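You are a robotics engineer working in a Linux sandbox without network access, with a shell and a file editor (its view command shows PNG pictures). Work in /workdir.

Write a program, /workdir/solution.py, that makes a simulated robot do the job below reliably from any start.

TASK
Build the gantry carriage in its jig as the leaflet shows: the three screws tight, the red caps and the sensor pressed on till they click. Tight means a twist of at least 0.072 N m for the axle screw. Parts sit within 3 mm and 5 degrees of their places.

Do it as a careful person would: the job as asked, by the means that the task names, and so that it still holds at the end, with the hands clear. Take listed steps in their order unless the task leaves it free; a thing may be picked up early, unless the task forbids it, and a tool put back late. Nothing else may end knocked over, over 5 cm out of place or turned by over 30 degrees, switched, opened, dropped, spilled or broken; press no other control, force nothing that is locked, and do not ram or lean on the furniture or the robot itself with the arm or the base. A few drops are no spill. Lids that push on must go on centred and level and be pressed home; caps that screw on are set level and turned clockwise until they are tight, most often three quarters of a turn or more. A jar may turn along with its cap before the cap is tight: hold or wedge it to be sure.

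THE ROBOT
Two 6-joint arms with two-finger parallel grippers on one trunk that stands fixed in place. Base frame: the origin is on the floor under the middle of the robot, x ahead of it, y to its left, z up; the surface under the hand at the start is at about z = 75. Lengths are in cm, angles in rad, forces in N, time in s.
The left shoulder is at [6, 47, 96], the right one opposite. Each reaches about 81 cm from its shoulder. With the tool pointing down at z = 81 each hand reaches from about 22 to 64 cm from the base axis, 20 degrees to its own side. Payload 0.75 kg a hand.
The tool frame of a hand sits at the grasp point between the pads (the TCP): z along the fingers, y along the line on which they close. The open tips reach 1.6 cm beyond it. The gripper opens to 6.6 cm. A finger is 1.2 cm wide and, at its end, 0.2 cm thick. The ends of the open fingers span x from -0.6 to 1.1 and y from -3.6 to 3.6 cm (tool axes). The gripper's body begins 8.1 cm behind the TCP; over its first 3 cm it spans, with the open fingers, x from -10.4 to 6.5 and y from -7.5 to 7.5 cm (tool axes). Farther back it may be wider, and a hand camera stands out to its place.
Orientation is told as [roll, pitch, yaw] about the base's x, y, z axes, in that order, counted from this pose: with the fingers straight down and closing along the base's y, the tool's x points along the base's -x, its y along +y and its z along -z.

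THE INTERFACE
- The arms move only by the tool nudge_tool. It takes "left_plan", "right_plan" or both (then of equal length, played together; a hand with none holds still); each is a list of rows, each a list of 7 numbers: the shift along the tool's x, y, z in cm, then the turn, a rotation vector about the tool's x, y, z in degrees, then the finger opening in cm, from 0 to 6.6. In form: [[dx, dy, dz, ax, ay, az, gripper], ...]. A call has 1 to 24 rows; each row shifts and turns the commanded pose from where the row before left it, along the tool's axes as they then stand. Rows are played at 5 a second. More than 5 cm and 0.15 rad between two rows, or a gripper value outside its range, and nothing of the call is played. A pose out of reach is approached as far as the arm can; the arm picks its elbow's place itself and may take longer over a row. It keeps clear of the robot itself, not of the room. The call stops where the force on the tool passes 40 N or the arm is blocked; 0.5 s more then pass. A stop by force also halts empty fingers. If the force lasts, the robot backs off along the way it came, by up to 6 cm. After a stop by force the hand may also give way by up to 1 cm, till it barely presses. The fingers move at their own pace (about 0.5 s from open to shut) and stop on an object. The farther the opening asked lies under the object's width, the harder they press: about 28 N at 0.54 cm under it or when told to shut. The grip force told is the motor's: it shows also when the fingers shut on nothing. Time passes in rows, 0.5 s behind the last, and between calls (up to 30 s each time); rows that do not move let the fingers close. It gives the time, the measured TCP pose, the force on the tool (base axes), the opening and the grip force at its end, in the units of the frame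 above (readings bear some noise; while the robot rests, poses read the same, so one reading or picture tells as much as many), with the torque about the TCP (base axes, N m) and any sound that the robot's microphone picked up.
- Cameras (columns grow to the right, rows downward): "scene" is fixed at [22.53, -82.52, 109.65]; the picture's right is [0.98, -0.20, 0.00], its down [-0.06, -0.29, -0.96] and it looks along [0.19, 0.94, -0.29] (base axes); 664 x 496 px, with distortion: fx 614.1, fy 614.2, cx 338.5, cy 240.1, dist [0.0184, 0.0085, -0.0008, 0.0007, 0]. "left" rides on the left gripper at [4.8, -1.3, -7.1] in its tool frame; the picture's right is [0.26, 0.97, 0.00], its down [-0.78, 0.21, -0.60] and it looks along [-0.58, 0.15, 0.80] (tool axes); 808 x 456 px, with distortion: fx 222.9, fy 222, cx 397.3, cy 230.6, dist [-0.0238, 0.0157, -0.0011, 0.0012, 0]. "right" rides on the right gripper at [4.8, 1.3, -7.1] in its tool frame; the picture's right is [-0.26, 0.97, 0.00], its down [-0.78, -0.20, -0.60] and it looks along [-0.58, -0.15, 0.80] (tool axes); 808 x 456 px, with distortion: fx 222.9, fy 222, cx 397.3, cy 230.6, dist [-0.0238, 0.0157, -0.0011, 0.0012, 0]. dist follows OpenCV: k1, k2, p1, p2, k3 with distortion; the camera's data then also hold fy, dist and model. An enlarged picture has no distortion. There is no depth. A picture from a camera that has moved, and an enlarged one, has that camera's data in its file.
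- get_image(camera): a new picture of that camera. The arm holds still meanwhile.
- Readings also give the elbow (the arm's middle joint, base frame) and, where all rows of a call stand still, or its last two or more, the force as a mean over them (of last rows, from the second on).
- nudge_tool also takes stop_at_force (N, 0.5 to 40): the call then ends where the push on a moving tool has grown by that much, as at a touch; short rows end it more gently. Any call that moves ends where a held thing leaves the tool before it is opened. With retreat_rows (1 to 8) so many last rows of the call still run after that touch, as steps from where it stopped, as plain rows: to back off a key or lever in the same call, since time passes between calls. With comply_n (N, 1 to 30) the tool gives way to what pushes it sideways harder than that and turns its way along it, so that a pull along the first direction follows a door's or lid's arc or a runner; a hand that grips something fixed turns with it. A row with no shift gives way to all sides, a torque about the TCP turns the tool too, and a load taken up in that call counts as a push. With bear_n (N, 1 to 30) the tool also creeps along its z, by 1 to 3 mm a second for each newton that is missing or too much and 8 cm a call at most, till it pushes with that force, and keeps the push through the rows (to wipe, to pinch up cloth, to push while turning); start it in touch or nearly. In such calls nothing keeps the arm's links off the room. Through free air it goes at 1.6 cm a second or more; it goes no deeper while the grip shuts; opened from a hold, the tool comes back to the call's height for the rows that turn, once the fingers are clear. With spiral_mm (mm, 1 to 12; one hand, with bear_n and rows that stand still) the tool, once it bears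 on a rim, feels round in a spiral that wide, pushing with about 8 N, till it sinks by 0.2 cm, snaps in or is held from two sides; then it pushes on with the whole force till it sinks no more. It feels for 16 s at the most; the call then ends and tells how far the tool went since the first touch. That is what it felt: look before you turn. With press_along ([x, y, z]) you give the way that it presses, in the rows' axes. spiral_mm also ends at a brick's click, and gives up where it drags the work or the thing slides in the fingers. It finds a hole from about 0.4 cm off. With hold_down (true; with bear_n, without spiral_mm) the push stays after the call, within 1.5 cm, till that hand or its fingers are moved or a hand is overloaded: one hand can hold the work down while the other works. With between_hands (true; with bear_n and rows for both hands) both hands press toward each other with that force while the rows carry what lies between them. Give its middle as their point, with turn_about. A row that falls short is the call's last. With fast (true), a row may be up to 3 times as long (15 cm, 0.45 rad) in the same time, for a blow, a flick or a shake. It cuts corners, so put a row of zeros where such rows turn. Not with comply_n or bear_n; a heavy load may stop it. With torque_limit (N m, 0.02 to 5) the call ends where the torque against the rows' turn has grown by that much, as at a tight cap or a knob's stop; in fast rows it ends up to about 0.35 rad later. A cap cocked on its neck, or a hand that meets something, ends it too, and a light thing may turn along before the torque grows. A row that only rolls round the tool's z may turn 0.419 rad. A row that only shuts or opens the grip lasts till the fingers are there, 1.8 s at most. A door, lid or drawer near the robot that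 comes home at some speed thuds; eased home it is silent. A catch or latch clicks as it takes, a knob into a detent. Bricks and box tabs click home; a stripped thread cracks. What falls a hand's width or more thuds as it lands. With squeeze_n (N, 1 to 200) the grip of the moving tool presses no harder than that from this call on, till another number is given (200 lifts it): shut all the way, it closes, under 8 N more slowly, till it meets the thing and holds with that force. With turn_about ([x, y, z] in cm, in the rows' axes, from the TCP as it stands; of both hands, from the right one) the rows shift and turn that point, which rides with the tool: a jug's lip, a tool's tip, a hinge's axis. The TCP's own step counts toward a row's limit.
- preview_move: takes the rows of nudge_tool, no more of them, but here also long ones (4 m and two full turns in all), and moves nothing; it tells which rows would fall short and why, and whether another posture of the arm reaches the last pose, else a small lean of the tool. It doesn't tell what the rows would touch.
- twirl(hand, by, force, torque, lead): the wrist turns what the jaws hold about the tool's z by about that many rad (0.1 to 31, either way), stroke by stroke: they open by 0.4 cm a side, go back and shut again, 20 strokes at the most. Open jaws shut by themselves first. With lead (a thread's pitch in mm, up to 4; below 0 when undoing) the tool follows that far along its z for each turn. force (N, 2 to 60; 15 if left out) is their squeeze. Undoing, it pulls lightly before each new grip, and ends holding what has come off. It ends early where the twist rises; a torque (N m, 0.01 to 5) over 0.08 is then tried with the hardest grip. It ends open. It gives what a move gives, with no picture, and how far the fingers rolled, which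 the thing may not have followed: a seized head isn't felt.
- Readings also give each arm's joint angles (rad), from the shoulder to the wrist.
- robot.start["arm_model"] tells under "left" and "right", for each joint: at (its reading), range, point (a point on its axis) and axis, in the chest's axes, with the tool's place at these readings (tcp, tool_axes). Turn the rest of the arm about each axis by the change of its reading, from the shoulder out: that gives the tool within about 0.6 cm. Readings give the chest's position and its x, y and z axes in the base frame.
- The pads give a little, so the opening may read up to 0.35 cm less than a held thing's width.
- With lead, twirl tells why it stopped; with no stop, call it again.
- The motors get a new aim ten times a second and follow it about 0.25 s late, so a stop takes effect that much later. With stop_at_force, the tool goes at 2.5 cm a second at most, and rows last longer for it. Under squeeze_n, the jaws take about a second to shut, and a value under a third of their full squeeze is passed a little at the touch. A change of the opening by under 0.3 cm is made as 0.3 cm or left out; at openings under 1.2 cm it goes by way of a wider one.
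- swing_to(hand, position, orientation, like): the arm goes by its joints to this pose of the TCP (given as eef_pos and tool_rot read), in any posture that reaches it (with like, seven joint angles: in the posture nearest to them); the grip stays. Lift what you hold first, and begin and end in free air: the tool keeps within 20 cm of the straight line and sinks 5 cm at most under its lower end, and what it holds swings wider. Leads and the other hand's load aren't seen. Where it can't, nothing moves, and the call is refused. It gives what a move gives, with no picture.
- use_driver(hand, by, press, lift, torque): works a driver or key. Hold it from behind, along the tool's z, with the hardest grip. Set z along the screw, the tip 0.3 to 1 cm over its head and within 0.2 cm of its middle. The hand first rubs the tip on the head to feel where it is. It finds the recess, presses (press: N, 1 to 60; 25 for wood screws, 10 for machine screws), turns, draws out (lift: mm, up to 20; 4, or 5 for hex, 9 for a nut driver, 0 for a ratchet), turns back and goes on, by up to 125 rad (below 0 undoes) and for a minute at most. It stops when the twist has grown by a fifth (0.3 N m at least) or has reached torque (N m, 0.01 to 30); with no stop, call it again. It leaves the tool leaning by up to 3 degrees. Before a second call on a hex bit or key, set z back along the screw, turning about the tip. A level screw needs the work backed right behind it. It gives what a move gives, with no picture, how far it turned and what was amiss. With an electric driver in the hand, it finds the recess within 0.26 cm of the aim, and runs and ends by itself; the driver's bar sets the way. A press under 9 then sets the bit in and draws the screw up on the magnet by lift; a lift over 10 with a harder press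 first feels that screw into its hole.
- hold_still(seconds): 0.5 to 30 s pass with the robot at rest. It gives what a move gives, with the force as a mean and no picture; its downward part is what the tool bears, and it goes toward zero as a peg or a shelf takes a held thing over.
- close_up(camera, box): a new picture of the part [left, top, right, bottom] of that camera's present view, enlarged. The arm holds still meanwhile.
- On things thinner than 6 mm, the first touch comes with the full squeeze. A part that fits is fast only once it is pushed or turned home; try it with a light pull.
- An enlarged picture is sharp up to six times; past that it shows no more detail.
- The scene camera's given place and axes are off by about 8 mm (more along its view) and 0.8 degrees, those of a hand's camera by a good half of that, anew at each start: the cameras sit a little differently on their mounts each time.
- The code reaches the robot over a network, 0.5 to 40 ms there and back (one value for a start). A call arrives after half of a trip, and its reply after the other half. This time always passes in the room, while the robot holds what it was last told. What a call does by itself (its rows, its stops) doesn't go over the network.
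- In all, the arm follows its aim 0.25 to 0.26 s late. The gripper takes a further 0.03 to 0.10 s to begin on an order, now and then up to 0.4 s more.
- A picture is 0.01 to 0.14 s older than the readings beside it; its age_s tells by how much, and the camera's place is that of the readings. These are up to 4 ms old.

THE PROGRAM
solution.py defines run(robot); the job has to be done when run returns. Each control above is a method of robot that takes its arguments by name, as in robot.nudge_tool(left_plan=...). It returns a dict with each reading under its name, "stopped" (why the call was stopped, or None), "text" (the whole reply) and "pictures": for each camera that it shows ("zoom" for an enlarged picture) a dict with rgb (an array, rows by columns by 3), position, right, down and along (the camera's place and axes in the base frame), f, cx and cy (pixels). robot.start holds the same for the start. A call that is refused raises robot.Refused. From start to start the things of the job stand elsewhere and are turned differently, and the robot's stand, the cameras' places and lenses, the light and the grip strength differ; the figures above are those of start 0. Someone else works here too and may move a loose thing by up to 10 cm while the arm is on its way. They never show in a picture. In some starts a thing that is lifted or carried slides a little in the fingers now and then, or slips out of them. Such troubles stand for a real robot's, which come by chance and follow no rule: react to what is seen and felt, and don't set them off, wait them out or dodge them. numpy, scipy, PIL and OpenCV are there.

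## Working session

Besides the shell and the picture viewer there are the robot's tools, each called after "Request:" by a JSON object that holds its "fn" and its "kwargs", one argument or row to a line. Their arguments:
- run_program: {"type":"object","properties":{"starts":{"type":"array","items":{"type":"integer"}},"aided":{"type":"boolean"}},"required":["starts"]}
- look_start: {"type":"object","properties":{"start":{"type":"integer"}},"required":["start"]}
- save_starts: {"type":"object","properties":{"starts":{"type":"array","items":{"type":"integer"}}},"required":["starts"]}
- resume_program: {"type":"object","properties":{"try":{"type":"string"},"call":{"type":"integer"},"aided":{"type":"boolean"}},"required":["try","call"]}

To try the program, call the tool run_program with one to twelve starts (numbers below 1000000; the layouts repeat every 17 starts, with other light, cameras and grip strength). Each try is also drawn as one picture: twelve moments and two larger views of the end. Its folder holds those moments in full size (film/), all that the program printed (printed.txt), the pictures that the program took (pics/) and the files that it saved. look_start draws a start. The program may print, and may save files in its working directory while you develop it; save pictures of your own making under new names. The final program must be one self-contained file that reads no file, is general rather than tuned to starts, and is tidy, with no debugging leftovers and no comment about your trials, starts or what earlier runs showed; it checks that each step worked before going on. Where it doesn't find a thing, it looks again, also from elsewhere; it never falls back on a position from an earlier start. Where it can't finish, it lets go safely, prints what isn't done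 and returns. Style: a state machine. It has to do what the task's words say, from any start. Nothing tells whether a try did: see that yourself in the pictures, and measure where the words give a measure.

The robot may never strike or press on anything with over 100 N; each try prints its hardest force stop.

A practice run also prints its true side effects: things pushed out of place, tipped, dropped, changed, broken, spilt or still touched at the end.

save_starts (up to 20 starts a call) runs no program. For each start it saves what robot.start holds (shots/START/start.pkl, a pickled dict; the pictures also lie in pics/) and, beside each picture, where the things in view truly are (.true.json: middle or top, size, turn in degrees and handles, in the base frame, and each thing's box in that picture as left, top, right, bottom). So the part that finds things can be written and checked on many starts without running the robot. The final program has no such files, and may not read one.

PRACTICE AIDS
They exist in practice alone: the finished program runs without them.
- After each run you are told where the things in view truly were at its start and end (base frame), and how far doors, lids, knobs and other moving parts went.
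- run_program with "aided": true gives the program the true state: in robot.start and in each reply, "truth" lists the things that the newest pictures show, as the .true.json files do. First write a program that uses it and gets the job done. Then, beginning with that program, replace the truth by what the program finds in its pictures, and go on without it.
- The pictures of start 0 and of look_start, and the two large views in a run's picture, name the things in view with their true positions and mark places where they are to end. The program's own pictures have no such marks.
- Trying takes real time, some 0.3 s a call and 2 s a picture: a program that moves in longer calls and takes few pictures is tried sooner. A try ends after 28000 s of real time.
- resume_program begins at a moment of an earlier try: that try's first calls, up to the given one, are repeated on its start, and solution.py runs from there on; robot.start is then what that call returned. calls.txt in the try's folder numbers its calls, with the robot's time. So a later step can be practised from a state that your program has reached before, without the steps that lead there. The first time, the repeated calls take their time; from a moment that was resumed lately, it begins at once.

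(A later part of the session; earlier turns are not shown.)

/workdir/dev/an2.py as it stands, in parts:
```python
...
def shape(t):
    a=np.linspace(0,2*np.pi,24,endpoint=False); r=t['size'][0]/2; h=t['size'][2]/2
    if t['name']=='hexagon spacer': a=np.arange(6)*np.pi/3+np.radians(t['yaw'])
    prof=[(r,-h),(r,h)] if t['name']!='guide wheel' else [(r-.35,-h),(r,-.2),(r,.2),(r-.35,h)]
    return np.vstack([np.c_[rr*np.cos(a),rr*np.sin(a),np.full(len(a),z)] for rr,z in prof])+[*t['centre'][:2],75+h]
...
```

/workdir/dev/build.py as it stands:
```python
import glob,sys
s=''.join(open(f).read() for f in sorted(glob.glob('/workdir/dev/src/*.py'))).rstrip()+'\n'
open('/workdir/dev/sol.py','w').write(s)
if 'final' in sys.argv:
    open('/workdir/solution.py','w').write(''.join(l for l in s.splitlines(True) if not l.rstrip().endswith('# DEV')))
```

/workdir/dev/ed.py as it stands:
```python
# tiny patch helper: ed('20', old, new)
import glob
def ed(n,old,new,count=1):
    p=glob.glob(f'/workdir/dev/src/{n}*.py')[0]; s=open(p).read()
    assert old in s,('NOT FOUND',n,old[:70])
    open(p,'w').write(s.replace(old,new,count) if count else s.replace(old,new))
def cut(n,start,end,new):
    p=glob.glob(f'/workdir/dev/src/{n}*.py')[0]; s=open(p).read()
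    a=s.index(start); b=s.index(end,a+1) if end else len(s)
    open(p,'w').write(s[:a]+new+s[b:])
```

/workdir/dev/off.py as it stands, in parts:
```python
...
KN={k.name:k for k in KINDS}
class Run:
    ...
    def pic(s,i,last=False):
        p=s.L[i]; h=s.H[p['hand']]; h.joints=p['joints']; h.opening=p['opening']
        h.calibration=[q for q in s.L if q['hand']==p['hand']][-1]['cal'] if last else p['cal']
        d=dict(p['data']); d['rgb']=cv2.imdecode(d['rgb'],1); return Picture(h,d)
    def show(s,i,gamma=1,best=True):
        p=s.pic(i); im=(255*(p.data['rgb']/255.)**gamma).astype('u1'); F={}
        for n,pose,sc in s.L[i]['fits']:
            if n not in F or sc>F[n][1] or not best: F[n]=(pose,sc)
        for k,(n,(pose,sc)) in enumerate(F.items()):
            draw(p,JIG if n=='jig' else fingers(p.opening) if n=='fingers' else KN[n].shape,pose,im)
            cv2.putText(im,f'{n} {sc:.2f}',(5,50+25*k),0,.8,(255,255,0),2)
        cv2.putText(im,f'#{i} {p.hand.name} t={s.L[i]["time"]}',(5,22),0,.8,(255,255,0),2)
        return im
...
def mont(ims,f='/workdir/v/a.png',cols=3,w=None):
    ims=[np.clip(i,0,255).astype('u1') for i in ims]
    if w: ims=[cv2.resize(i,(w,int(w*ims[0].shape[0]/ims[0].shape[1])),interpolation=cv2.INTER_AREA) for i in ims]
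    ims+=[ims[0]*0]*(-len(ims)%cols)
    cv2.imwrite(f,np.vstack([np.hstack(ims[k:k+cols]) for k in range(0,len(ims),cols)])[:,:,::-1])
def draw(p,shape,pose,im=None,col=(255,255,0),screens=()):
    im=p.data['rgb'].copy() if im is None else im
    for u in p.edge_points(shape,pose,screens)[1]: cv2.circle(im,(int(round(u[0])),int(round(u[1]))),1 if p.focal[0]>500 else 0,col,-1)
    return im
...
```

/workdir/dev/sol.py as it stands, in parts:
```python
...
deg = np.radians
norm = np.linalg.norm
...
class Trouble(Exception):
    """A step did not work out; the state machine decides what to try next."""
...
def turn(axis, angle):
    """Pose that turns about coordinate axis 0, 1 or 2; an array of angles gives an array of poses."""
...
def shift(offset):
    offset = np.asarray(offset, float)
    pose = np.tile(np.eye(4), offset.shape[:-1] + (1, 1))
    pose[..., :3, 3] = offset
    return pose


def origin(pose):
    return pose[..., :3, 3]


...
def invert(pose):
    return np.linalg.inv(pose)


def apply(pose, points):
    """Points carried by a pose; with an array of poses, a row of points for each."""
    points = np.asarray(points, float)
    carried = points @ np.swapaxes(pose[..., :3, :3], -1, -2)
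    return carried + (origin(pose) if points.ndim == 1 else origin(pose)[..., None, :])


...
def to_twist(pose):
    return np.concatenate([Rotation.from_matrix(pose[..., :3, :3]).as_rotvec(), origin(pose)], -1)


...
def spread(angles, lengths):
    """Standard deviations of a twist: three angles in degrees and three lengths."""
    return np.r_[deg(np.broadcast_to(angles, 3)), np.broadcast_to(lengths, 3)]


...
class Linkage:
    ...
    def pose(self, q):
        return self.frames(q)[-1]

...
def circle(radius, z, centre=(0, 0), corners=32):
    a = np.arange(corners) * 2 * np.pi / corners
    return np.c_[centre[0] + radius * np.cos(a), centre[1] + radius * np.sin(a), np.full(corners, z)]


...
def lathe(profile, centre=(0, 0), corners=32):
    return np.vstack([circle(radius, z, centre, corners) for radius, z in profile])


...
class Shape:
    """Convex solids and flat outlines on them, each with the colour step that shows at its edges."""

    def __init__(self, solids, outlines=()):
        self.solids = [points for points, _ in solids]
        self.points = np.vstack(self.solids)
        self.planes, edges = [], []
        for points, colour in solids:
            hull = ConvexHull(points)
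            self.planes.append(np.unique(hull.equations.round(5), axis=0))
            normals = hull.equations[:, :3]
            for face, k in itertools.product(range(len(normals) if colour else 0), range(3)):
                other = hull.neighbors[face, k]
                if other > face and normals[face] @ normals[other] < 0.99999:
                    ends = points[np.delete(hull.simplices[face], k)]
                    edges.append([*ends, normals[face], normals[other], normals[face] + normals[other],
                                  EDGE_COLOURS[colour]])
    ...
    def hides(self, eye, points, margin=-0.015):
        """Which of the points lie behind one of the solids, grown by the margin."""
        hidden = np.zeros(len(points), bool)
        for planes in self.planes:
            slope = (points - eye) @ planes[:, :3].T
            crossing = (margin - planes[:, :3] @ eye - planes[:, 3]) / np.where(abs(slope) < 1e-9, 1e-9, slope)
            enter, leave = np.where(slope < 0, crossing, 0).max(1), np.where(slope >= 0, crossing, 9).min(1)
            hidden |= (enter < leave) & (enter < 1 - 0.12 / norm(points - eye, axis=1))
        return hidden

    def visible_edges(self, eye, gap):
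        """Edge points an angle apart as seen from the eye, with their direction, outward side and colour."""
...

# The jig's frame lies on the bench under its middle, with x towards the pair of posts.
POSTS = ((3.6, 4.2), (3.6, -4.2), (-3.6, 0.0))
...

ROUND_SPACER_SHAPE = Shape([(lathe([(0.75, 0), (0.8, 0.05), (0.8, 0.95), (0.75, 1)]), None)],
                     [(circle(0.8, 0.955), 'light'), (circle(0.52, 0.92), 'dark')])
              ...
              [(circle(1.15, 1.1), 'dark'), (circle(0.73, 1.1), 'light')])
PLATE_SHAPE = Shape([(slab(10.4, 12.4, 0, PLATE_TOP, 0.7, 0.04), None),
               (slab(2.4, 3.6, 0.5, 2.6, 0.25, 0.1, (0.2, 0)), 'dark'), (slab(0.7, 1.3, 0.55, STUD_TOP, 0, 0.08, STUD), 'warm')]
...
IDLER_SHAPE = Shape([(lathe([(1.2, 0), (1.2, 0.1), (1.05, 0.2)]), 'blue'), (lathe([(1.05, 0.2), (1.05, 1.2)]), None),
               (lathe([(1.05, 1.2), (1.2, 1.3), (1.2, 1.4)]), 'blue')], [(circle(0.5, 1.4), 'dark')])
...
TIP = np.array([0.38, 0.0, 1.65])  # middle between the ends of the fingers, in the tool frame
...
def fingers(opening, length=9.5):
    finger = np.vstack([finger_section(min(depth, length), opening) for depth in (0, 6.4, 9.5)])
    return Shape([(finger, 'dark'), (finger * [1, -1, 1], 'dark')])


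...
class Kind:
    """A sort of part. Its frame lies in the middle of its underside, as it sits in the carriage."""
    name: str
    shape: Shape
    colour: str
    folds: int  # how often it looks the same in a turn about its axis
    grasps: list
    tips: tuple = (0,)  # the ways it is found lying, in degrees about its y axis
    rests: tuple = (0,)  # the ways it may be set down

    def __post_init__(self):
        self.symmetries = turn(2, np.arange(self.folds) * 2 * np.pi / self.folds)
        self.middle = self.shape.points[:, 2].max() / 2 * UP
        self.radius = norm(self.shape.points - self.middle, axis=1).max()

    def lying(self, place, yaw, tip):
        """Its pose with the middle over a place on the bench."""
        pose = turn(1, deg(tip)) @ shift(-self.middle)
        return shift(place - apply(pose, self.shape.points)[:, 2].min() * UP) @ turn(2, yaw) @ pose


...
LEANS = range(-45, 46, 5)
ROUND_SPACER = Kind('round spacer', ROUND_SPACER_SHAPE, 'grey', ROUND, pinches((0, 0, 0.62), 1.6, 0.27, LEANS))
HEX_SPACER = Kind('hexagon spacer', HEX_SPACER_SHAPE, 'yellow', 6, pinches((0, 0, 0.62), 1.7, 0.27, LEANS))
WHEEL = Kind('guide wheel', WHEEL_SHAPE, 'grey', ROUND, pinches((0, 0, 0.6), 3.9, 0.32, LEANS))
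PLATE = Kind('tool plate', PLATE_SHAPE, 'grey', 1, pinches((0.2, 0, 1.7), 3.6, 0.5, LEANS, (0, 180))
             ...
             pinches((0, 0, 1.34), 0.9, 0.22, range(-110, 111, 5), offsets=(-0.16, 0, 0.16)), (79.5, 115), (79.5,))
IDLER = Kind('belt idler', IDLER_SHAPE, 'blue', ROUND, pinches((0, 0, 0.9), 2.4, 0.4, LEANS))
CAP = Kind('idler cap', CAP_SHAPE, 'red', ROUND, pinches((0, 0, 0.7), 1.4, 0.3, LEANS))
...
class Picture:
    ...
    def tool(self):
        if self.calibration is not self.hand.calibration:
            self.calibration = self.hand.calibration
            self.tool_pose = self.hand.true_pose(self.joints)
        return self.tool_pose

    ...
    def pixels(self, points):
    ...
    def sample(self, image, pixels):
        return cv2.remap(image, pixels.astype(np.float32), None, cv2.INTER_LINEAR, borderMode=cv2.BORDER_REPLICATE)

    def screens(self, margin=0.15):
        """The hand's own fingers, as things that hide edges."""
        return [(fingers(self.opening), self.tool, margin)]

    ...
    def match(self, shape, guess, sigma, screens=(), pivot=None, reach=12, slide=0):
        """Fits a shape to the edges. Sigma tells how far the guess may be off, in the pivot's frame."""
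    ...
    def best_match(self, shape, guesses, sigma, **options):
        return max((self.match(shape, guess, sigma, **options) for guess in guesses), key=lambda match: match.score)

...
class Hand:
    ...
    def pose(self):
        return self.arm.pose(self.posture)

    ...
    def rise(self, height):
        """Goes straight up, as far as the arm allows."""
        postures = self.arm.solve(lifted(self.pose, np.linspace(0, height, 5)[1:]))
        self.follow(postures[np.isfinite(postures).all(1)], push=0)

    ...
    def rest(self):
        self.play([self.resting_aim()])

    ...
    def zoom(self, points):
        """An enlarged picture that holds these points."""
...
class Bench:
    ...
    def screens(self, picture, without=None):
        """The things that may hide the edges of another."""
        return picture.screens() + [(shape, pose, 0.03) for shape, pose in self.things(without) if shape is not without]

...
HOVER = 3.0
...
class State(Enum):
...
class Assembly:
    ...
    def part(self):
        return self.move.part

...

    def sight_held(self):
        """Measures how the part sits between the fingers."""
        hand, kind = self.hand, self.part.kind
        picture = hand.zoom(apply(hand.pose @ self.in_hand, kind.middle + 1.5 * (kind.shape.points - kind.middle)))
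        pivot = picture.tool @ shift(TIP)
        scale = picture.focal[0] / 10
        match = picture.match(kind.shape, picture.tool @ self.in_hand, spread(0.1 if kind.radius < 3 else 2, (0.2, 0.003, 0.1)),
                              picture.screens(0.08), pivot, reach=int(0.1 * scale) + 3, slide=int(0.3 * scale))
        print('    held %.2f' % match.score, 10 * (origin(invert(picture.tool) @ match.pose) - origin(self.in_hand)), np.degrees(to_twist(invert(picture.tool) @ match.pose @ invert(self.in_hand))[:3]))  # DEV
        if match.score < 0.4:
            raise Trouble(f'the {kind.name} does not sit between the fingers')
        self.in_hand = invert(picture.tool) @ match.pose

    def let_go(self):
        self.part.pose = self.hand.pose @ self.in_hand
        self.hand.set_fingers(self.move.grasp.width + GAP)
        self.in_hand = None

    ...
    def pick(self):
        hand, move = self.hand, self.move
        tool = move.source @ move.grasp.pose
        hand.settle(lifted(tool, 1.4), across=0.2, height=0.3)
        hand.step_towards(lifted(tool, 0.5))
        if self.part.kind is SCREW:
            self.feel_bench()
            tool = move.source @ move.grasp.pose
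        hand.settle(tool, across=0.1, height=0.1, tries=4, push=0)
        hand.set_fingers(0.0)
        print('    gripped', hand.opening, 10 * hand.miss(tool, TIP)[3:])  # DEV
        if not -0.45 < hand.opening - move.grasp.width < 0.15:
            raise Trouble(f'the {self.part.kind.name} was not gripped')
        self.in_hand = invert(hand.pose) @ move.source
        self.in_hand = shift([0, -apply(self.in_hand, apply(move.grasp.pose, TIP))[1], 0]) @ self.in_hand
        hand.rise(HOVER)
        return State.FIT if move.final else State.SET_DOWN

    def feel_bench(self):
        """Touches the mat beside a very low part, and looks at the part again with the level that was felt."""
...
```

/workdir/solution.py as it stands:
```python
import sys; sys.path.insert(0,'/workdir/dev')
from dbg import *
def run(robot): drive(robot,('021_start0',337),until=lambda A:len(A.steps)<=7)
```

View /workdir/v/leaf.png

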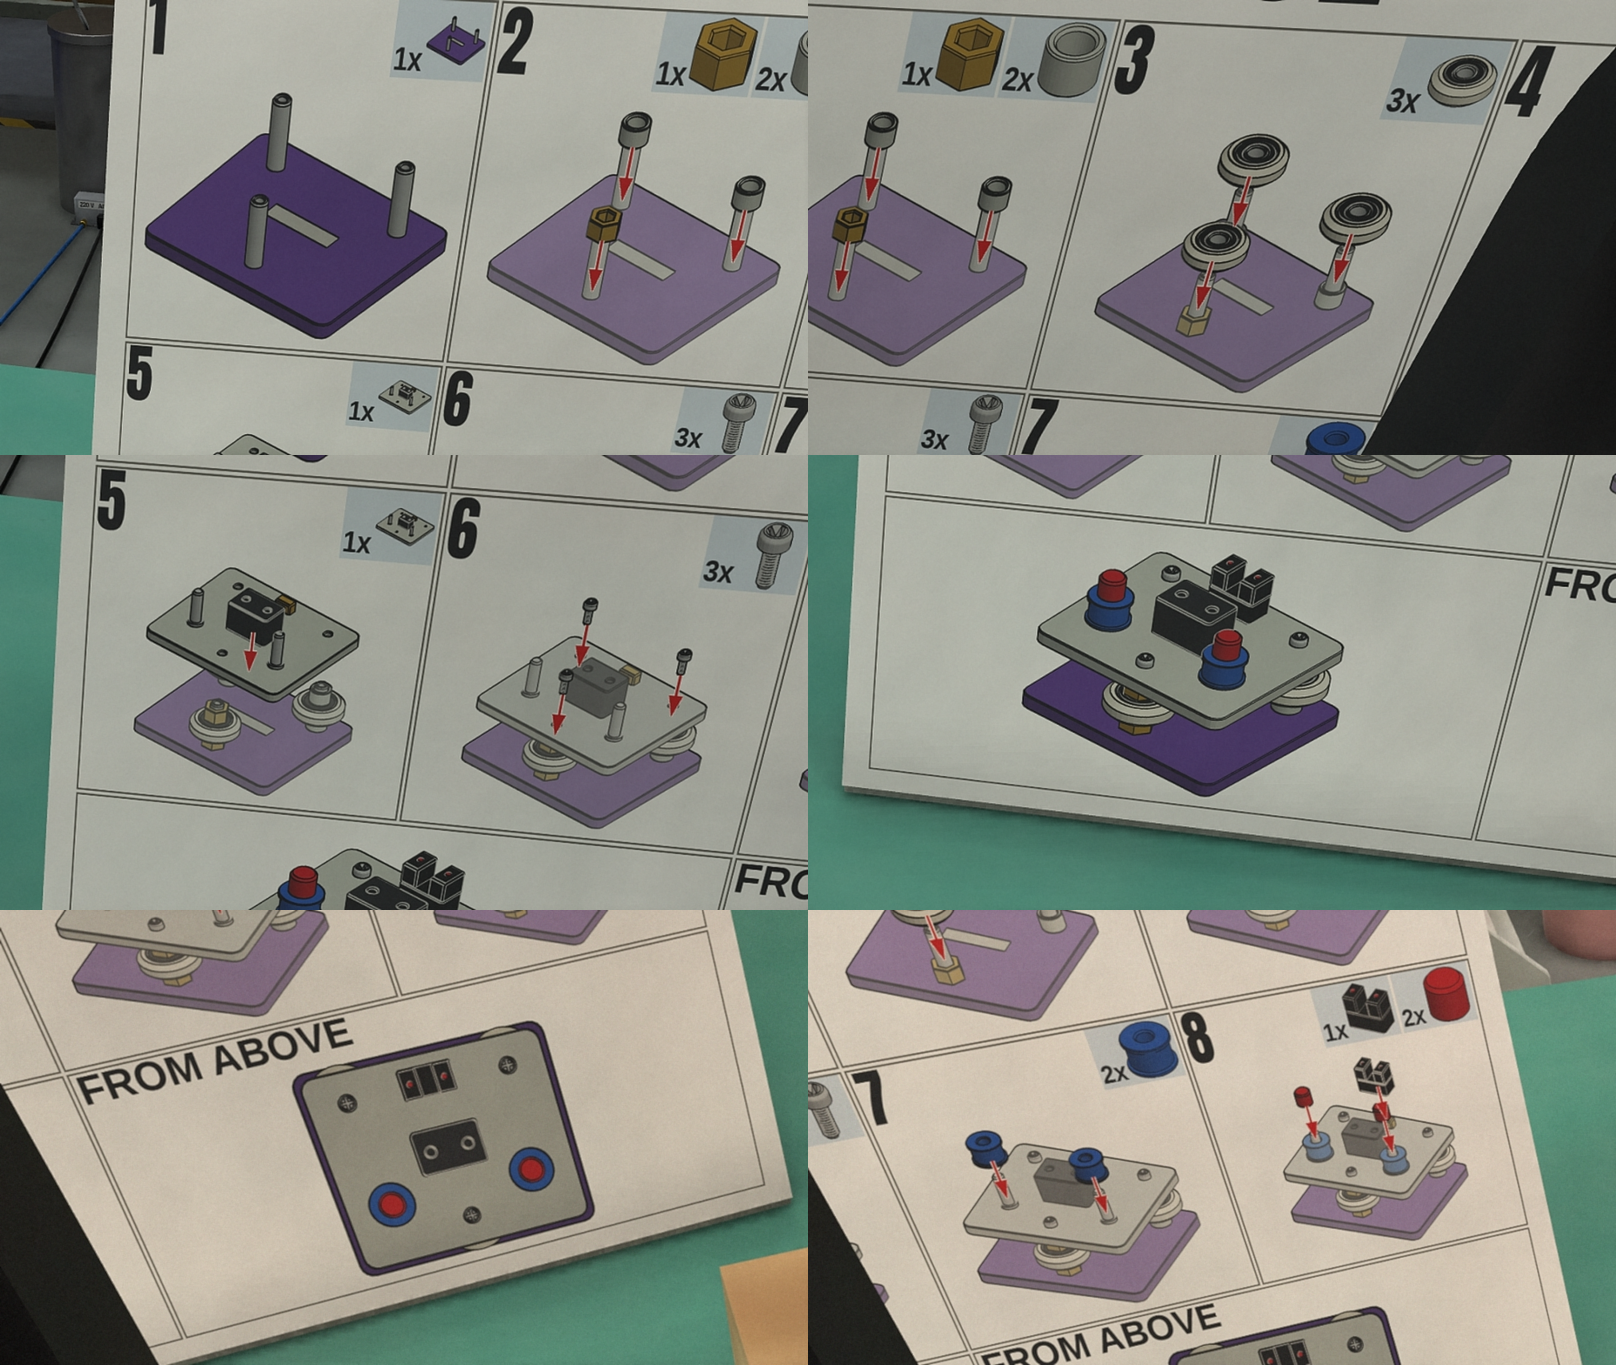

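View /workdir/v/a.png

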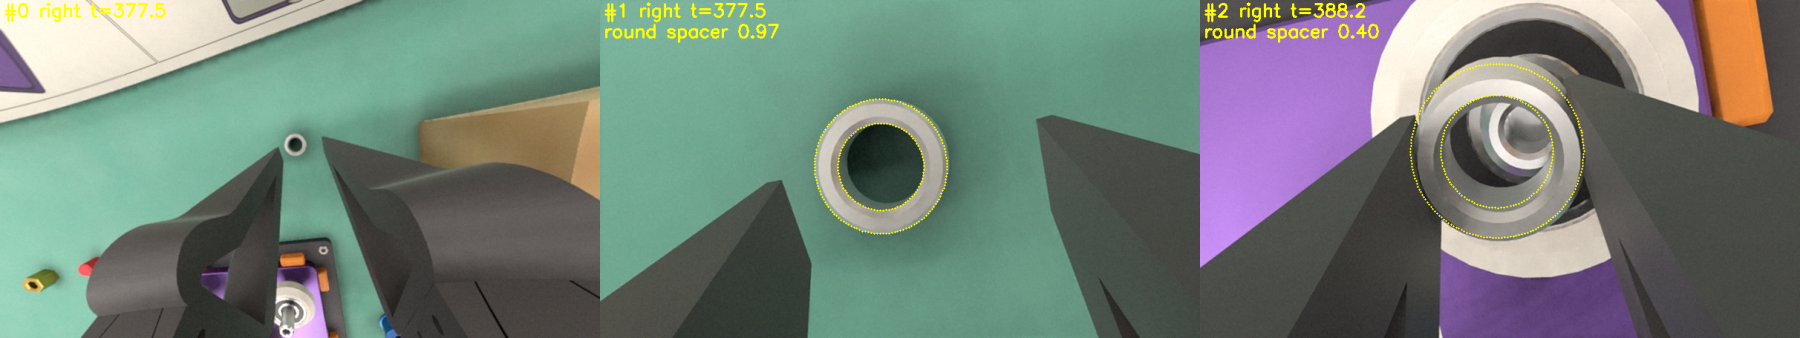

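```bash
cd /workdir; cat > dev/t13.py <<'EOF'
from off import *
shapes=dict(old=ROUND_SPACER_SHAPE,
 any4=Shape([(lathe([(0.75, 0), (0.8, 0.05), (0.8, 0.92), (0.72, 1)]), None)],[(circle(r,z),'any') for r,z in ((0.8,0.925),(0.72,1),(0.62,1),(0.52,0.92))]),
 any2=Shape([(lathe([(0.75, 0), (0.8, 0.05), (0.8, 0.92), (0.72, 1)]), None)],[(circle(r,z),'any') for r,z in ((0.8,0.925),(0.52,0.92))]))
ims=[]
rng=np.random.default_rng(0)
for run in ('017_start0','021_start0','022_start0'):
    R=Run(run)
    for i,p in enumerate(R.L):
        if p['opening']<1.6 and p['opening']>1.3 and any(f[0]=='round spacer' for f in p['fits']):
            P=R.pic(i); pose=p['fits'][-1][1]; scale=P.focal[0]/10; out=''
            for n,s in shapes.items():
                res=[]
                for k in range(5):
                    g=P.tool@shift([rng.normal()*0.1,0,rng.normal()*0.05])@invert(P.tool)@pose
                    m=P.match(s,g,spread(0.1,(0.2,0.003,0.01)),P.screens(0.08),P.tool@shift(TIP),reach=int(0.04*scale)+3,slide=int(0.3*scale))
                    res.append([m.score,*10*origin(invert(pose)@m.pose)])
                res=np.array(res); out+=' | %s %.2f '%(n,res[:,0].mean())+str(res[:,1:].mean(0).round(1))+' sd%.2f'%norm(res[:,1:3].std(0))
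                if n=='any4': ims.append(draw(P,s,m.pose)[60:400,230:580])
            print(run[:3],i,out)
mont(ims,cols=5,w=350)
EOF
cd dev; python3 t13.py
```

```text
017 57  | old 0.42 [-0. -0.  0.] sd0.04 | any4 0.36 [ 0.2 -0.  -0. ] sd0.06 | any2 0.52 [ 0.1 -0.  -0.1] sd0.03
017 60  | old 0.59 [ 0.   0.  -0.2] sd0.03 | any4 0.39 [ 1.6  0.  -1.2] sd1.10 | any2 0.67 [0.2 0.  0. ] sd0.28
021 24  | old 0.80 [-0.  -0.   0.2] sd0.07 | any4 0.45 [-0.7  0.   0.2] sd1.61 | any2 0.89 [ 0.  0. -0.] sd0.05
022 2  | old 0.39 [-0.  0.  0.] sd0.07 | any4 0.40 [ 0.7  0.  -0.3] sd0.38 | any2 0.64 [ 0.5  0.  -0.5] sd0.07
```

```bash
cd /workdir/dev; cat > t14.py <<'EOF'
from off import *
ims=[]
for run,i in (('022_start0',1),('022_start0',2),('017_start0',57),('021_start0',24)):
    R=Run(run); P=R.pic(i); pose=R.L[i]['fits'][-1][1]
    g=np.linspace(-1.1,1.1,440); X,Y=np.meshgrid(g,g)
    im=P.sample(P.data['rgb'],P.pixels(apply(pose,np.stack([X,Y,0*X+0.97],-1))))
    for r in (0.5,0.6,0.7,0.8):
        for a in np.arange(8)*np.pi/4: cv2.circle(im,(int(220+200*r*np.cos(a)),int(220+200*r*np.sin(a))),2,(255,0,0),-1)
    ims.append(im); e=apply(invert(pose),origin(P.camera)); print(e)
mont(ims,cols=4)
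EOF
python3 t14.py
```

```text
[-0.86 -1.07 12.85]
[-0.73  0.87 10.02]
[-1.23 -0.99  9.86]
[-1.4  -1.05 10.17]
```

View /workdir/v/a.png

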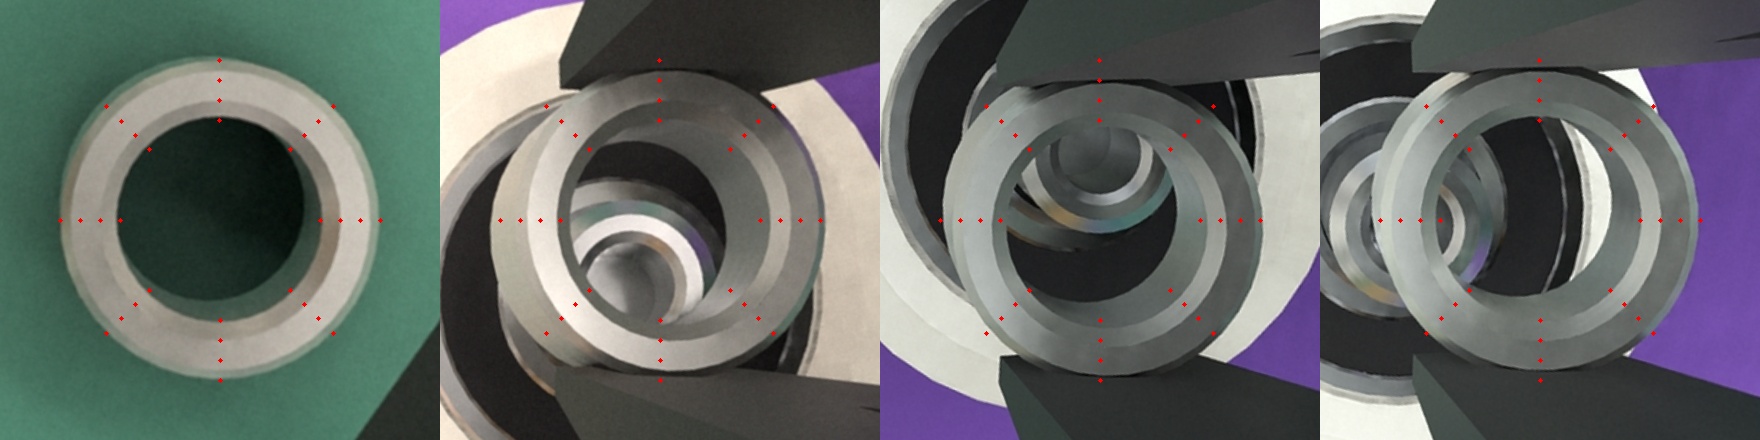

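```bash
cd /workdir/dev; cat > /tmp/p.py <<'EOF'
import sys; sys.path.insert(0,'/workdir/dev')
from ed import *
ed('20','''    """Convex solids and flat outlines on them, each with the colour step that shows at its edges."""

    def __init__(self, solids, outlines=()):
''','''    """Convex solids and flat outlines on them, each with the colour step that shows at its edges.

    A bore is a prism along z, given by its corners, that can be seen through.
    """

    def __init__(self, solids, outlines=(), bore=None):
        self.bore = bore
''')
ed('20','''        return hidden

''','''        if self.bore is not None:
            mouth = points + (eye - points) * ((self.bore[0, 2] - points[:, 2]) / (eye[2] - points[:, 2]))[:, None]
            sides = ConvexHull(self.bore[:, :2]).equations
            hidden &= (np.stack([mouth, points])[..., :2] @ sides[:, :2].T + sides[:, 2]).max((0, 2)) > 0.002
        return hidden

''')
EOF
python3 /tmp/p.py; python3 build.py; cat > t13.py <<'EOF'
from off import *
def tube(profile,bore,top,corners=32,extra=()):
    return Shape([(lathe(profile,corners=corners),'any')],[(circle(bore,z,corners=corners),'any') for z in (0.08,top-0.08)]+list(extra),circle(bore,top-0.08,corners=corners))
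H={'round spacer':tube([(0.74,0),(0.8,0.06),(0.8,0.94),(0.74,1)],0.52,1),
 'hexagon spacer':tube([(0.92,0),(0.98,0.05),(0.98,0.95),(0.92,1)],0.6,1,6),
 'guide wheel':tube([(1.61, 0), (1.95, 0.3), (1.95, 0.8), (1.61, 1.1)],0.52,1.1,32,[(circle(1.15, 1.1), 'dark'), (circle(0.73, 1.1), 'light')])}
ims=[]
rng=np.random.default_rng(0)
for run in ('017_start0','021_start0','022_start0'):
    R=Run(run)
    for i,p in enumerate(R.L):
      for n,s in H.items():
        if -0.25<p['opening']-KN[n].grasps[0].width<0 and any(f[0]==n for f in p['fits']):
            P=R.pic(i); pose=p['fits'][-1][1]; scale=P.focal[0]/10; out=''
            res=[]; pv=P.tool@shift(TIP)
            for k in range(4):
                gs=pv@shift([rng.normal()*0.1,0,rng.normal()*0.05])@turn(1,deg([-10,0,10]))@invert(pv)@pose
                m=P.best_match(s,gs,spread((0.5,6,0.5),(0.2,0.04,0.1)),screens=P.screens(0.1),pivot=pv,reach=int(0.07*scale)+3,slide=int(0.3*scale))
                res.append([m.score,*10*(origin(invert(pv)@m.pose)-origin(invert(pv)@pose)),np.degrees(to_twist(invert(pv)@m.pose@invert(pose)@pv)[1])])
            res=np.array(res); out+=' %s %.2f '%(n,res[:,0].mean())+str(res[:,1:].mean(0).round(1))+' sd'+str(res[:,1:].std(0).round(1))
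            ims.append(draw(P,s,m.pose,screens=P.screens(0.1))[30:430,204:604])
            print(run[:3],i,out)
mont(ims,cols=5,w=360)
EOF
python3 t13.py
```

```text
017 0  hexagon spacer 0.78 [-0.7  0.2  2.4  7. ] sd[0. 0. 0. 0.]
017 3  hexagon spacer 0.72 [-0.4  0.3  2.   7.1] sd[0.4 0.2 0.6 0.3]
017 8  guide wheel 0.82 [-0.  -0.   0.  -0.2] sd[0. 0. 0. 0.]
017 11  guide wheel 0.78 [-0.1  0.   0.1 -0.4] sd[0.  0.  0.1 0. ]
017 16  guide wheel 0.94 [-0. -0. -0.  0.] sd[0. 0. 0. 0.]
017 19  guide wheel 0.90 [ -1.6   0.1  -1.7 -12.7] sd[0. 0. 0. 0.]
017 24  guide wheel 0.93 [-0.   0.   0.   0.1] sd[0. 0. 0. 0.]
017 27  guide wheel 0.94 [-0.1 -0.  -0.2 -2. ] sd[0. 0. 0. 0.]
017 57  round spacer 0.90 [-1.2  0.6  1.6  0.4] sd[0. 0. 0. 0.]
017 60  round spacer 0.70 [-1.5  0.7  1.6 -0.4] sd[0.4 0.4 1.4 6.5]
021 0  hexagon spacer 0.78 [-0.7  0.2  2.4  6.7] sd[0. 0. 0. 0.]
021 6  guide wheel 0.83 [-0.   0.   0.  -0.3] sd[0. 0. 0. 0.]
021 12  guide wheel 0.93 [-0.  0.  0. -0.] sd[0. 0. 0. 0.]
021 18  guide wheel 0.94 [ 0.  -0.   0.1  0.3] sd[0. 0. 0. 0.]
021 24  round spacer 0.93 [-0.1  0.   0.  -0.6] sd[0. 0. 0. 0.]
022 2  round spacer 0.90 [0.8 0.  0.1 8.8] sd[0. 0. 0. 0.]
```

View /workdir/v/a.png

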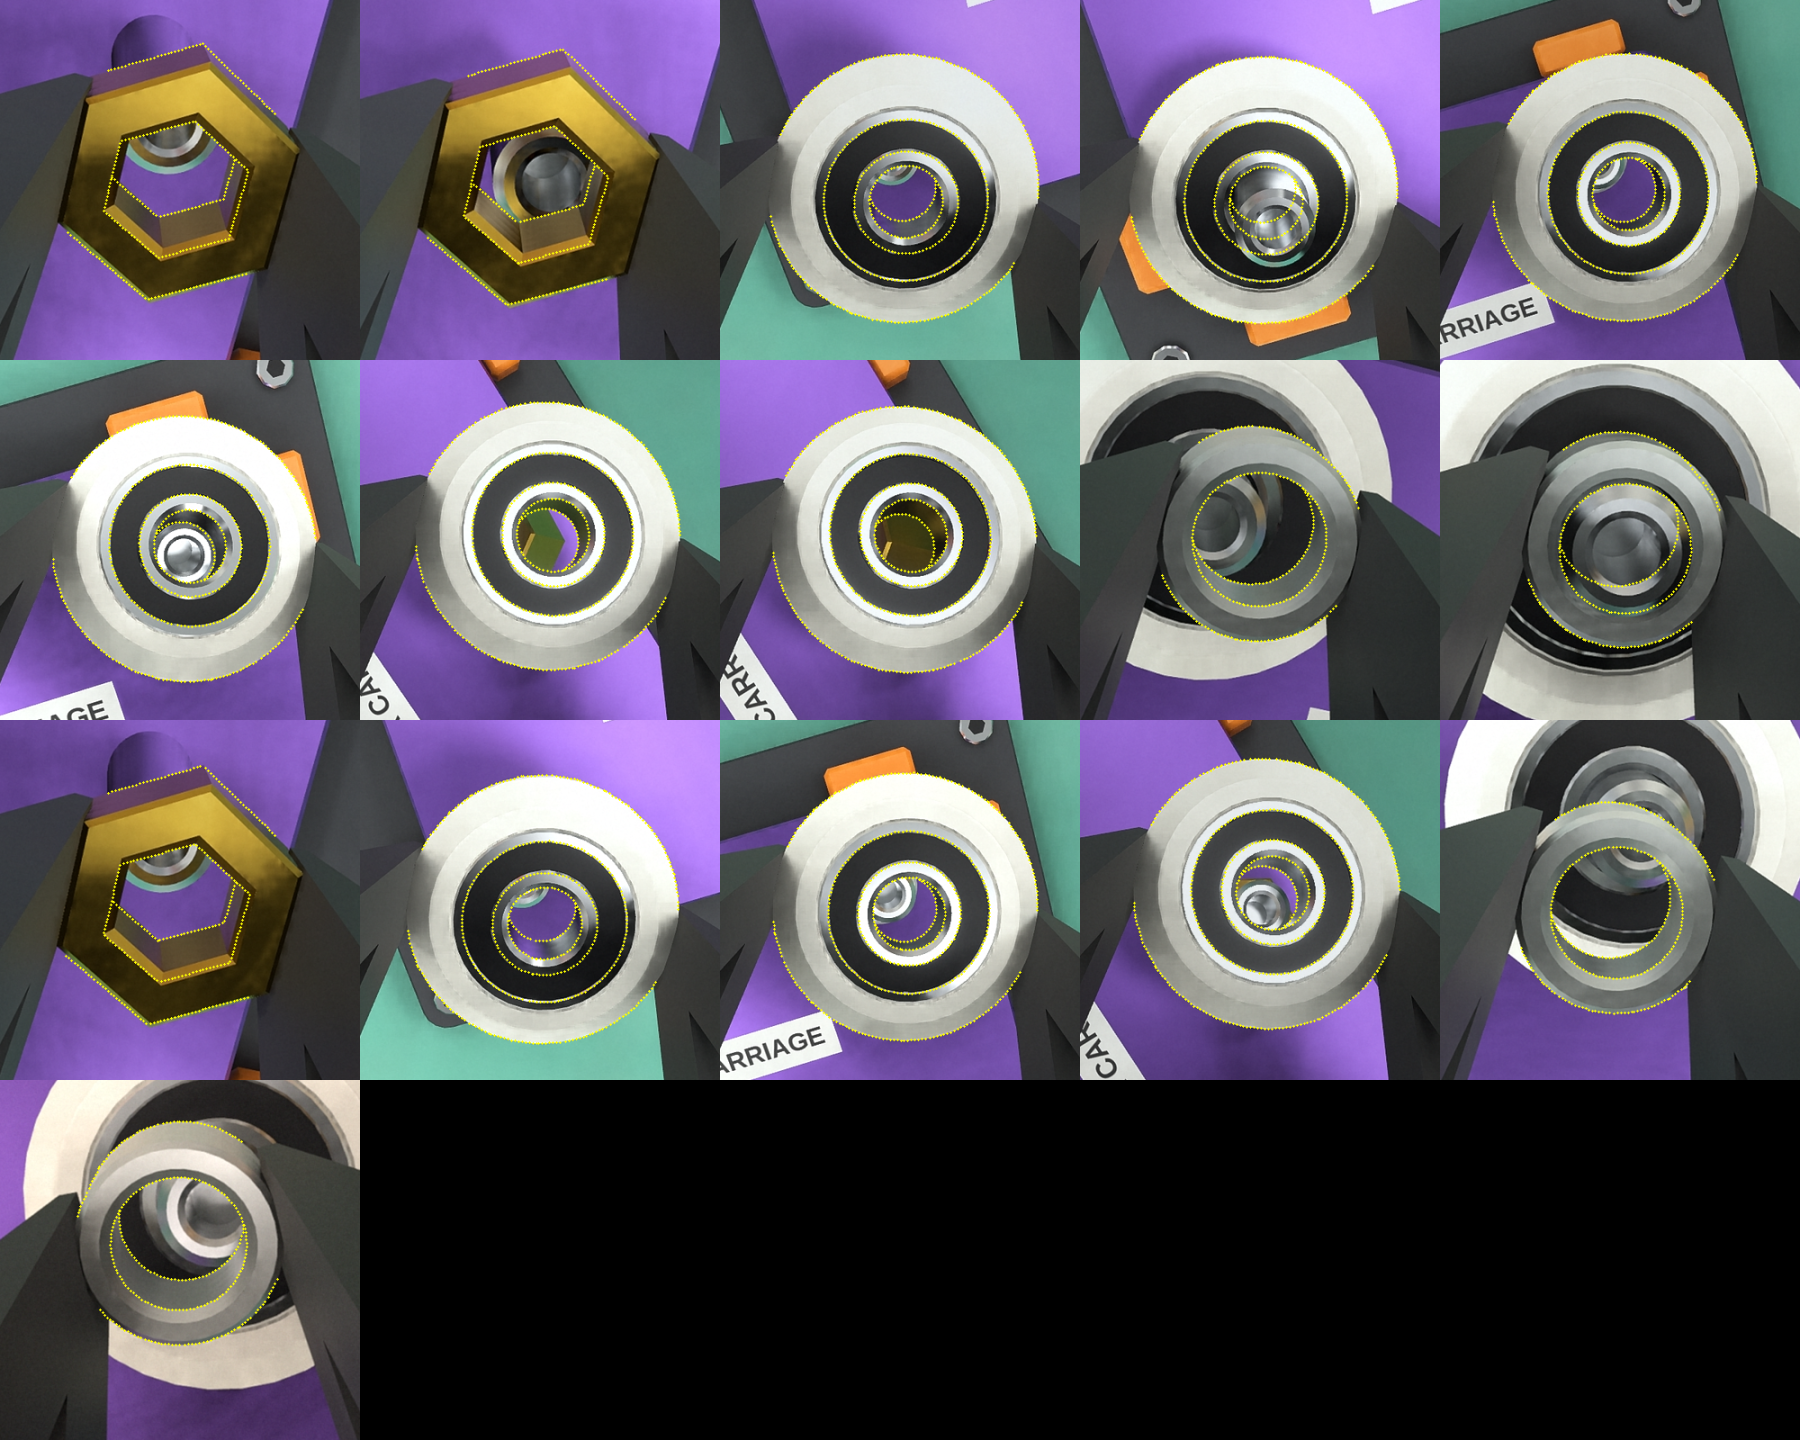

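```bash
cd /workdir/dev; cat > /tmp/p.py <<'EOF'
import sys; sys.path.insert(0,'/workdir/dev')
from ed import *
ed('20','''# The jig's frame lies''','''def tube(shape, bore, corners=32, outlines=()):
    """A hollow part as it shows against any background, with both rims of its bore, which tell its tilt."""
    rims = [circle(bore, z, corners=corners) for z in (0.08, shape.points[:, 2].max() - 0.08)]
    return Shape([(solid, 'any') for solid in shape.solids], [(rim, 'any') for rim in rims] + list(outlines), rims[1])


# The jig's frame lies''')
cut('20','ROUND_SPACER_SHAPE =','PLATE_SHAPE =','''ROUND_SPACER_SHAPE = Shape([(lathe([(0.74, 0), (0.8, 0.06), (0.8, 0.94), (0.74, 1)]), None)],
                           [(circle(0.8, 0.945), 'light'), (circle(0.52, 0.92), 'dark')])
HEX_SPACER_SHAPE = Shape([(lathe([(0.92, 0), (0.98, 0.05), (0.98, 0.95), (0.92, 1)], corners=6), None)],
                         [(circle(0.98, 0.955, corners=6), 'warm'), (circle(0.6, 0.92, corners=6), 'dark')])
BEARING = [(circle(1.15, 1.1), 'dark'), (circle(0.73, 1.1), 'light')]
WHEEL_SHAPE = Shape([(lathe([(1.61, 0), (1.95, 0.3), (1.95, 0.8), (1.61, 1.1)]), 'light')], BEARING)
''')
ed('25','''    rests: tuple = (0,)  # the ways it may be set down

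    def __post_init__(self):
''','''    rests: tuple = (0,)  # the ways it may be set down
    close_shape: Shape = None  # what shows of it from close by, off the mat

    def __post_init__(self):
        self.close_shape = self.close_shape or self.shape
''')
ed('25',"1.6, 0.27, LEANS))","1.6, 0.27, LEANS),\n                    close_shape=tube(ROUND_SPACER_SHAPE, 0.52))")
ed('25',"1.7, 0.27, LEANS))","1.7, 0.27, LEANS),\n                  close_shape=tube(HEX_SPACER_SHAPE, 0.6, 6))")
ed('25',"3.9, 0.32, LEANS))","3.9, 0.32, LEANS),\n             close_shape=tube(WHEEL_SHAPE, 0.52, outlines=BEARING))")
ed('25',"2.4, 0.4, LEANS))","2.4, 0.4, LEANS),\n             close_shape=tube(IDLER_SHAPE, 0.42))")
cut('90','    def sight_held(self):','    def let_go','''    def sight_held(self, fresh=False):
        """Measures how the part sits between the fingers. An earlier measure stands unless the part has slid."""
        hand, kind = self.hand, self.part.kind
        picture = hand.zoom(apply(hand.pose @ self.in_hand, kind.middle + 1.6 * (kind.shape.points - kind.middle)))
        pivot, scale = picture.tool @ shift(TIP), picture.focal[0] / 10
        options = dict(screens=picture.screens(0.1), pivot=pivot, reach=int(0.07 * scale) + 3)
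        guesses = pivot @ turn(1, deg([0, -10, 10])) @ shift(-TIP) @ self.in_hand
        match = picture.best_match(kind.close_shape, guesses, spread((1, 6, 1), (0.2, 0.04, 0.1)),
                                   slide=int(0.35 * scale), **options)
        print('    held %.2f' % match.score, 10 * (origin(invert(picture.tool) @ match.pose) - origin(self.in_hand)), np.degrees(to_twist(invert(picture.tool) @ match.pose @ invert(self.in_hand))[:3]))  # DEV
        if not fresh:
            unmoved = picture.match(kind.close_shape, guesses[0], spread(0.1, 0.005), **options)
            print('    unmoved %.2f' % unmoved.score)  # DEV
            if unmoved.score > max(match.score - 0.12, 0.45):
                return
        if match.score < 0.5:
            raise Trouble(f'the {kind.name} does not sit between the fingers')
        self.in_hand = invert(picture.tool) @ match.pose

''')
ed('90','''        hand.rise(HOVER)
        return State.FIT if''','''        hand.rise(HOVER)
        hand.rest()
        self.sight_held(fresh=True)
        return State.FIT if''')
EOF
python3 /tmp/p.py; sed -i "s/^NAMES=.*/NAMES={id(s):k.name for k in KINDS for s in (k.shape,k.close_shape)}; NAMES[id(JIG)]='jig'/" dbg.py; sed -i "s/else KN\[n\].shape,pose,im)/else KN[n].close_shape,pose,im)/" off.py; cd ..; dev/rs 022_start0 354 'len(A.steps)==8 and A.state is State.APPROACH'
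```

```text
(no output)
```

Request:
{"fn": "resume_program", "kwargs": {
  "try": "022_start0",
  "call": 354
}}

```text
start 0: the program ran to its end; ended at 595 s after 191 calls; force stops 0; side effects: none; picture: runs/023_start0/film.png
truly, at the start (base frame, cm): round spacer middle [55.0, -5.9, 75.5], turned -25.0 degrees; round spacer middle [23.6, 1.4, 75.5], turned 62.0 degrees; hexagon spacer middle [45.6, 23.1, 75.5], turned 127.0 degrees; round spacer middle [52.0, 10.8, 75.5], turned 9.0 degrees; round spacer middle [37.6, 21.7, 75.5], turned -128.0 degrees; hexagon spacer middle [37.7, 13.6, 75.5], turned -111.0 degrees; guide wheel middle [56.5, -0.2, 75.5], turned 72.0 degrees; guide wheel middle [54.5, 32.7, 75.5], turned 161.0 degrees; guide wheel middle [34.5, 42.1, 75.5], turned 52.0 degrees; tool plate middle [28.4, 22.1, 76.6], turned -91.0 degrees; belt idler middle [32.5, -26.4, 75.7], turned -123.0 degrees; belt idler middle [36.9, -11.9, 75.7], turned 161.0 degrees; axle screw middle [49.8, -12.3, 75.3], turned -17.0 degrees; axle screw middle [31.9, -10.8, 75.3], turned 104.0 degrees; axle screw middle [27.5, -23.8, 75.3], turned -41.0 degrees; idler cap middle [46.5, 17.0, 75.5], turned 5.0 degrees
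truly, at the end (base frame, cm): round spacer middle [43.2, -3.5, 79.0], turned -27.0 degrees; round spacer middle [43.2, -3.5, 76.9], turned -84.0 degrees; hexagon spacer middle [35.9, 0.8, 76.9], turned 30.0 degrees; guide wheel middle [35.9, 0.8, 77.9], turned -7.0 degrees; guide wheel middle [43.2, -3.5, 77.9], turned -114.0 degrees; tool plate middle [39.6, 0.7, 81.0], turned -90.0 degrees; belt idler middle [32.5, -26.4, 75.7], turned -123.0 degrees; belt idler middle [36.9, -11.9, 75.7], turned 161.0 degrees; axle screw middle [49.8, -12.3, 75.3], turned -17.0 degrees; axle screw middle [31.9, -10.8, 75.3], turned 104.0 degrees; axle screw middle [27.5, -23.8, 75.3], turned -41.0 degrees; idler cap middle [46.5, 17.0, 75.5], turned 5.0 degrees; idler cap middle [35.0, -35.3, 75.5], turned 151.0 degrees; home sensor middle [26.7, 7.2, 75.8], turned -54.0 degrees; cross screwdriver middle [51.5, -28.3, 85.1], turned -90.0 degrees; electric cross screwdriver middle [51.4, -19.9, 90.9], turned -90.0 degrees
left 8 DONE calls 545 cpu 17 | way [[29.0, -45.0, 103.0], [29.0, -45.0, 103.0], [29.0, -45.0, 103.0]] 3.5
```

```bash
cd /workdir; dev/lg 023_start0 | head -80
```

```text
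FIT call 354 t 0 
 held 0.89 [ 2.17 -0.05 0.74] [0.41 6.25 0.32] #0
 unmoved 0.20
 support 0.91 [0.49 1.02 1.45] [-0.34 -0.5 0.08] #1
 wobble [0.19 0.3 2.47] [-0.1 -0.57 0.41] [-4.2 -6.9 2.1]
 wobble [-0.25 -0.42 -2.27] [ 0.05 -0.66 -0.03] [-3.2 -2.5 6.1]
 attempts 1 stays above 0.26688460691914884
 support 0.86 [0.71 1.22 1.21] [-0.23 -0.3 0.01] #2
 inspected 0.87 [-0.2 -0.14 0.87] [-0.29 -0.19 -0.56] #3
PLAN call 367 t 398.9 upper hexagon spacer on the front post
 move left True 1.4 [45.7 22.74 75.05] [35.83 0.79 78.58] tilts [15, 15]
 located 0.87 [-0.44 2.06 2.44] #5
 gripped 1.61 [ 1.58 -0.54 -1.46]
 held 0.78 [-0.52 0.26 1.8 ] [0.46 6.34 0.26] #6
FIT call 384 t 419.7 
 held 0.74 [-0.09 0.08 0.22] [-0.57 0.25 0.02] #7
 unmoved 0.74
 support 0.94 [0.12 0.44 0.5 ] [-0.23 0.08 0.22] #8
 wobble [0.27 0.23 0.87] [ 0.11 -0.54 -0.14] [-5.5 6.7 1.7]
 wobble [-0.61 1.2 -6.33] [-0. -0.53 0.49] [-3.8 6.6 8.9]
 wobble [-0.91 1.24 -5.47] [ 0.39 -0.41 0.07] [-0.2 -0.5 7.6]
 wobble [-0.79 1.06 -3.87] [ 0.49 -0.01 -0.34] [ 1.5 -1.2 3.9]
 attempts 1 stays above 1.8724429237413176
 support 0.95 [ 1.19 -1.2 0.7 ] [ 0.18 0.25 -0.14] #9
 inspected 0.85 [-0.7 0.12 0.42] [-0.64 1.15 0.99] #10
PLAN call 399 t 442.6 tool plate
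 move left True 1.2 [28.36 22.06 75.2 ] [39.43 0.77 79.58] tilts [10, 10]
 located 0.94 [ 0.24 -0.38 0.91] #12
 gripped 2.38 [-0.13 -0.31 -0.21]
 held 0.87 [ 0.31 -0.13 -0. ] [0.11 0.17 0.11] #13
FIT call 411 t 452.9 
 support 0.84 [ 1.27 -0.95 1.08] [0.24 0.8 0.29] #14
 held 0.88 [ 0.07 0.02 -0.02] [0.06 0.04 0.08] #15
 unmoved 0.87
 wobble [ 0.28 0.51 -3.62] [0.47 0.17 0.48] [ 2.9 -3.4 6.7]
 held 0.88 [ 0.04 -0.02 -0.09] [ 0.27 -0.11 0.04] #16
 unmoved 0.87
 wobble [ 0.66 0.77 -3.52] [ 0.36 -0.01 0.4 ] [ 1.3 -2.4 7.9]
 held 0.88 [ 0.09 -0.02 -0.1 ] [0.23 0.08 0.03] #17
 unmoved 0.86
 wobble [ 0.64 0.65 -3.28] [ 0.08 -0.13 0.53] [ 0.9 -2.2 8.8]
 wobble [ 0.69 0.7 -2.79] [ 0.19 -0.07 0.41] [-4.9 6.1 3.8]
 attempts 3 stays above 0.7915572546296801
 inspected 0.93 [ 1.36 -1.53 2.41] [-0.18 -0.38 -0.01] #18
PLAN call 437 t 482.5 axle screw in the rear left post
SEARCH call 437 t 482.5 
PLAN call 489 t 535.8 axle screw in the rear left post #34
SEARCH call 489 t 535.8 
PLAN call 541 t 587.4 axle screw in the rear left post #50
SEARCH call 541 t 587.4 
FINISH call 541 t 587.4 
```

```bash
cd /workdir; python3 dev/off.py 023_start0 "6,14,15,18" 2 808 1; python3 dev/t12.py 023_start0 437 2>&1 | head -30; cat dev/t12.py dev/why.py
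```

```text
axle screw [ 28.04 -23.7   75.42] 372 reachable
   3.65 right 120 0.3 10 [-5.57 -2.5  -8.1 ] [ 22.17 -21.92  86.14]
   3.62 right 123 0.4 16 [1.01 1.37 0.95] [ 27.48 -25.15  76.  ]
   3.37 right 11 0.0 15 [-0.36 -1.37  0.95] [ 27.59 -25.14  75.97]
   3.37 right 124 0.4 16 [1.01 1.37 0.95] [ 27.63 -25.13  75.95]
   3.37 right 126 0.4 20 [1.01 1.37 0.95] [ 27.51 -25.15  75.94]
axle screw [ 32.4  -10.79  76.2 ] 226 reachable
   3.11 right 5 0.0 10 [-0.22 -0.93  1.35] [ 32.29 -12.01  75.79]
   3.11 right 2 0.0 5 [-0.22 -0.93  1.35] [ 32.3  -12.    75.76]
   2.97 right 8 0.4 15 [ 7.1   4.78 -7.82] [ 21.27 -12.85  82.79]
   2.86 right 6 0.3 15 [-0.22 -0.93  1.35] [ 32.53 -11.83  75.91]
   2.86 right 7 0.3 15 [-0.22 -1.19  1.35] [ 32.56 -12.14  75.87]
axle screw [ 49.83 -13.12  75.42] 227 reachable
   -0.49 right 104 1.5 20 [ 8.53 -0.63 -7.82] [ 51.74 -16.04  87.15]
   -0.49 right 107 0.9 14 [ 8.53 -0.63 -7.82] [ 52.12 -16.94  86.7 ]
   -0.49 right 106 1.0 14 [ 8.53 -0.63 -7.82] [ 52.06 -16.8   86.66]
   -0.49 right 105 1.0 14 [ 8.53 -0.63 -7.82] [ 52.   -16.66  86.62]
   -0.49 right 106 0.0 20 [ 8.53 -0.63 -7.82] [ 49.2  -17.96  86.42]
from off import *
import dbg
from why import why
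A=dbg.load(sys.argv[1],int(sys.argv[2])); B=A.bench
for p in B.loose(A.step.kind): why(A.hands,Relief(B,p),p.kind,p.pose,n=5)
if len(sys.argv)>3:
    x,y=map(int,sys.argv[3:5]); print('rows x from',x-6,'cols y from',y-12); print(B.carving.heights()[x-24:x-6,y+50:y+72].astype(int))
from sol import *
from builtins import print
def why(hands,relief,kind,pose,rise=3,n=4):
    out=[]
    for hand in hands:
        tools=pose@kind.symmetries[:,None]@np.array([g.pose for g in kind.grasps])
        for s,g in zip(*np.nonzero((abs(tools[...,2,1])<0.52)&(tools[...,2,2]<-0.57))):
            T=tools[s,g]; q=hand.arm.solve(T); st=max(hand.arm.strain(q),hand.arm.strain(hand.arm.solve(shift(rise*UP)@T)))
            if not np.isfinite(st): continue
            c=gripper_cloud(hand,kind.grasps[g].width+GAP); P=apply(T,c[:,:3]); P2=P-c[:,4:]*UP
            r=relief.distance(P2)-c[:,3]; k=r.argmin()
            out.append((r[k]+0.01*(P2[k,2]-75),hand.name,g,round(float(st),1),round(np.degrees(angle_between(T[:3,2],-UP))),c[k,:3],P[k]))
    out.sort(key=lambda o:-o[0]); print(kind.name,origin(pose),len(out),'reachable')
    for o in out[:n]: print('   %.2f'%o[0],*o[1:])
```

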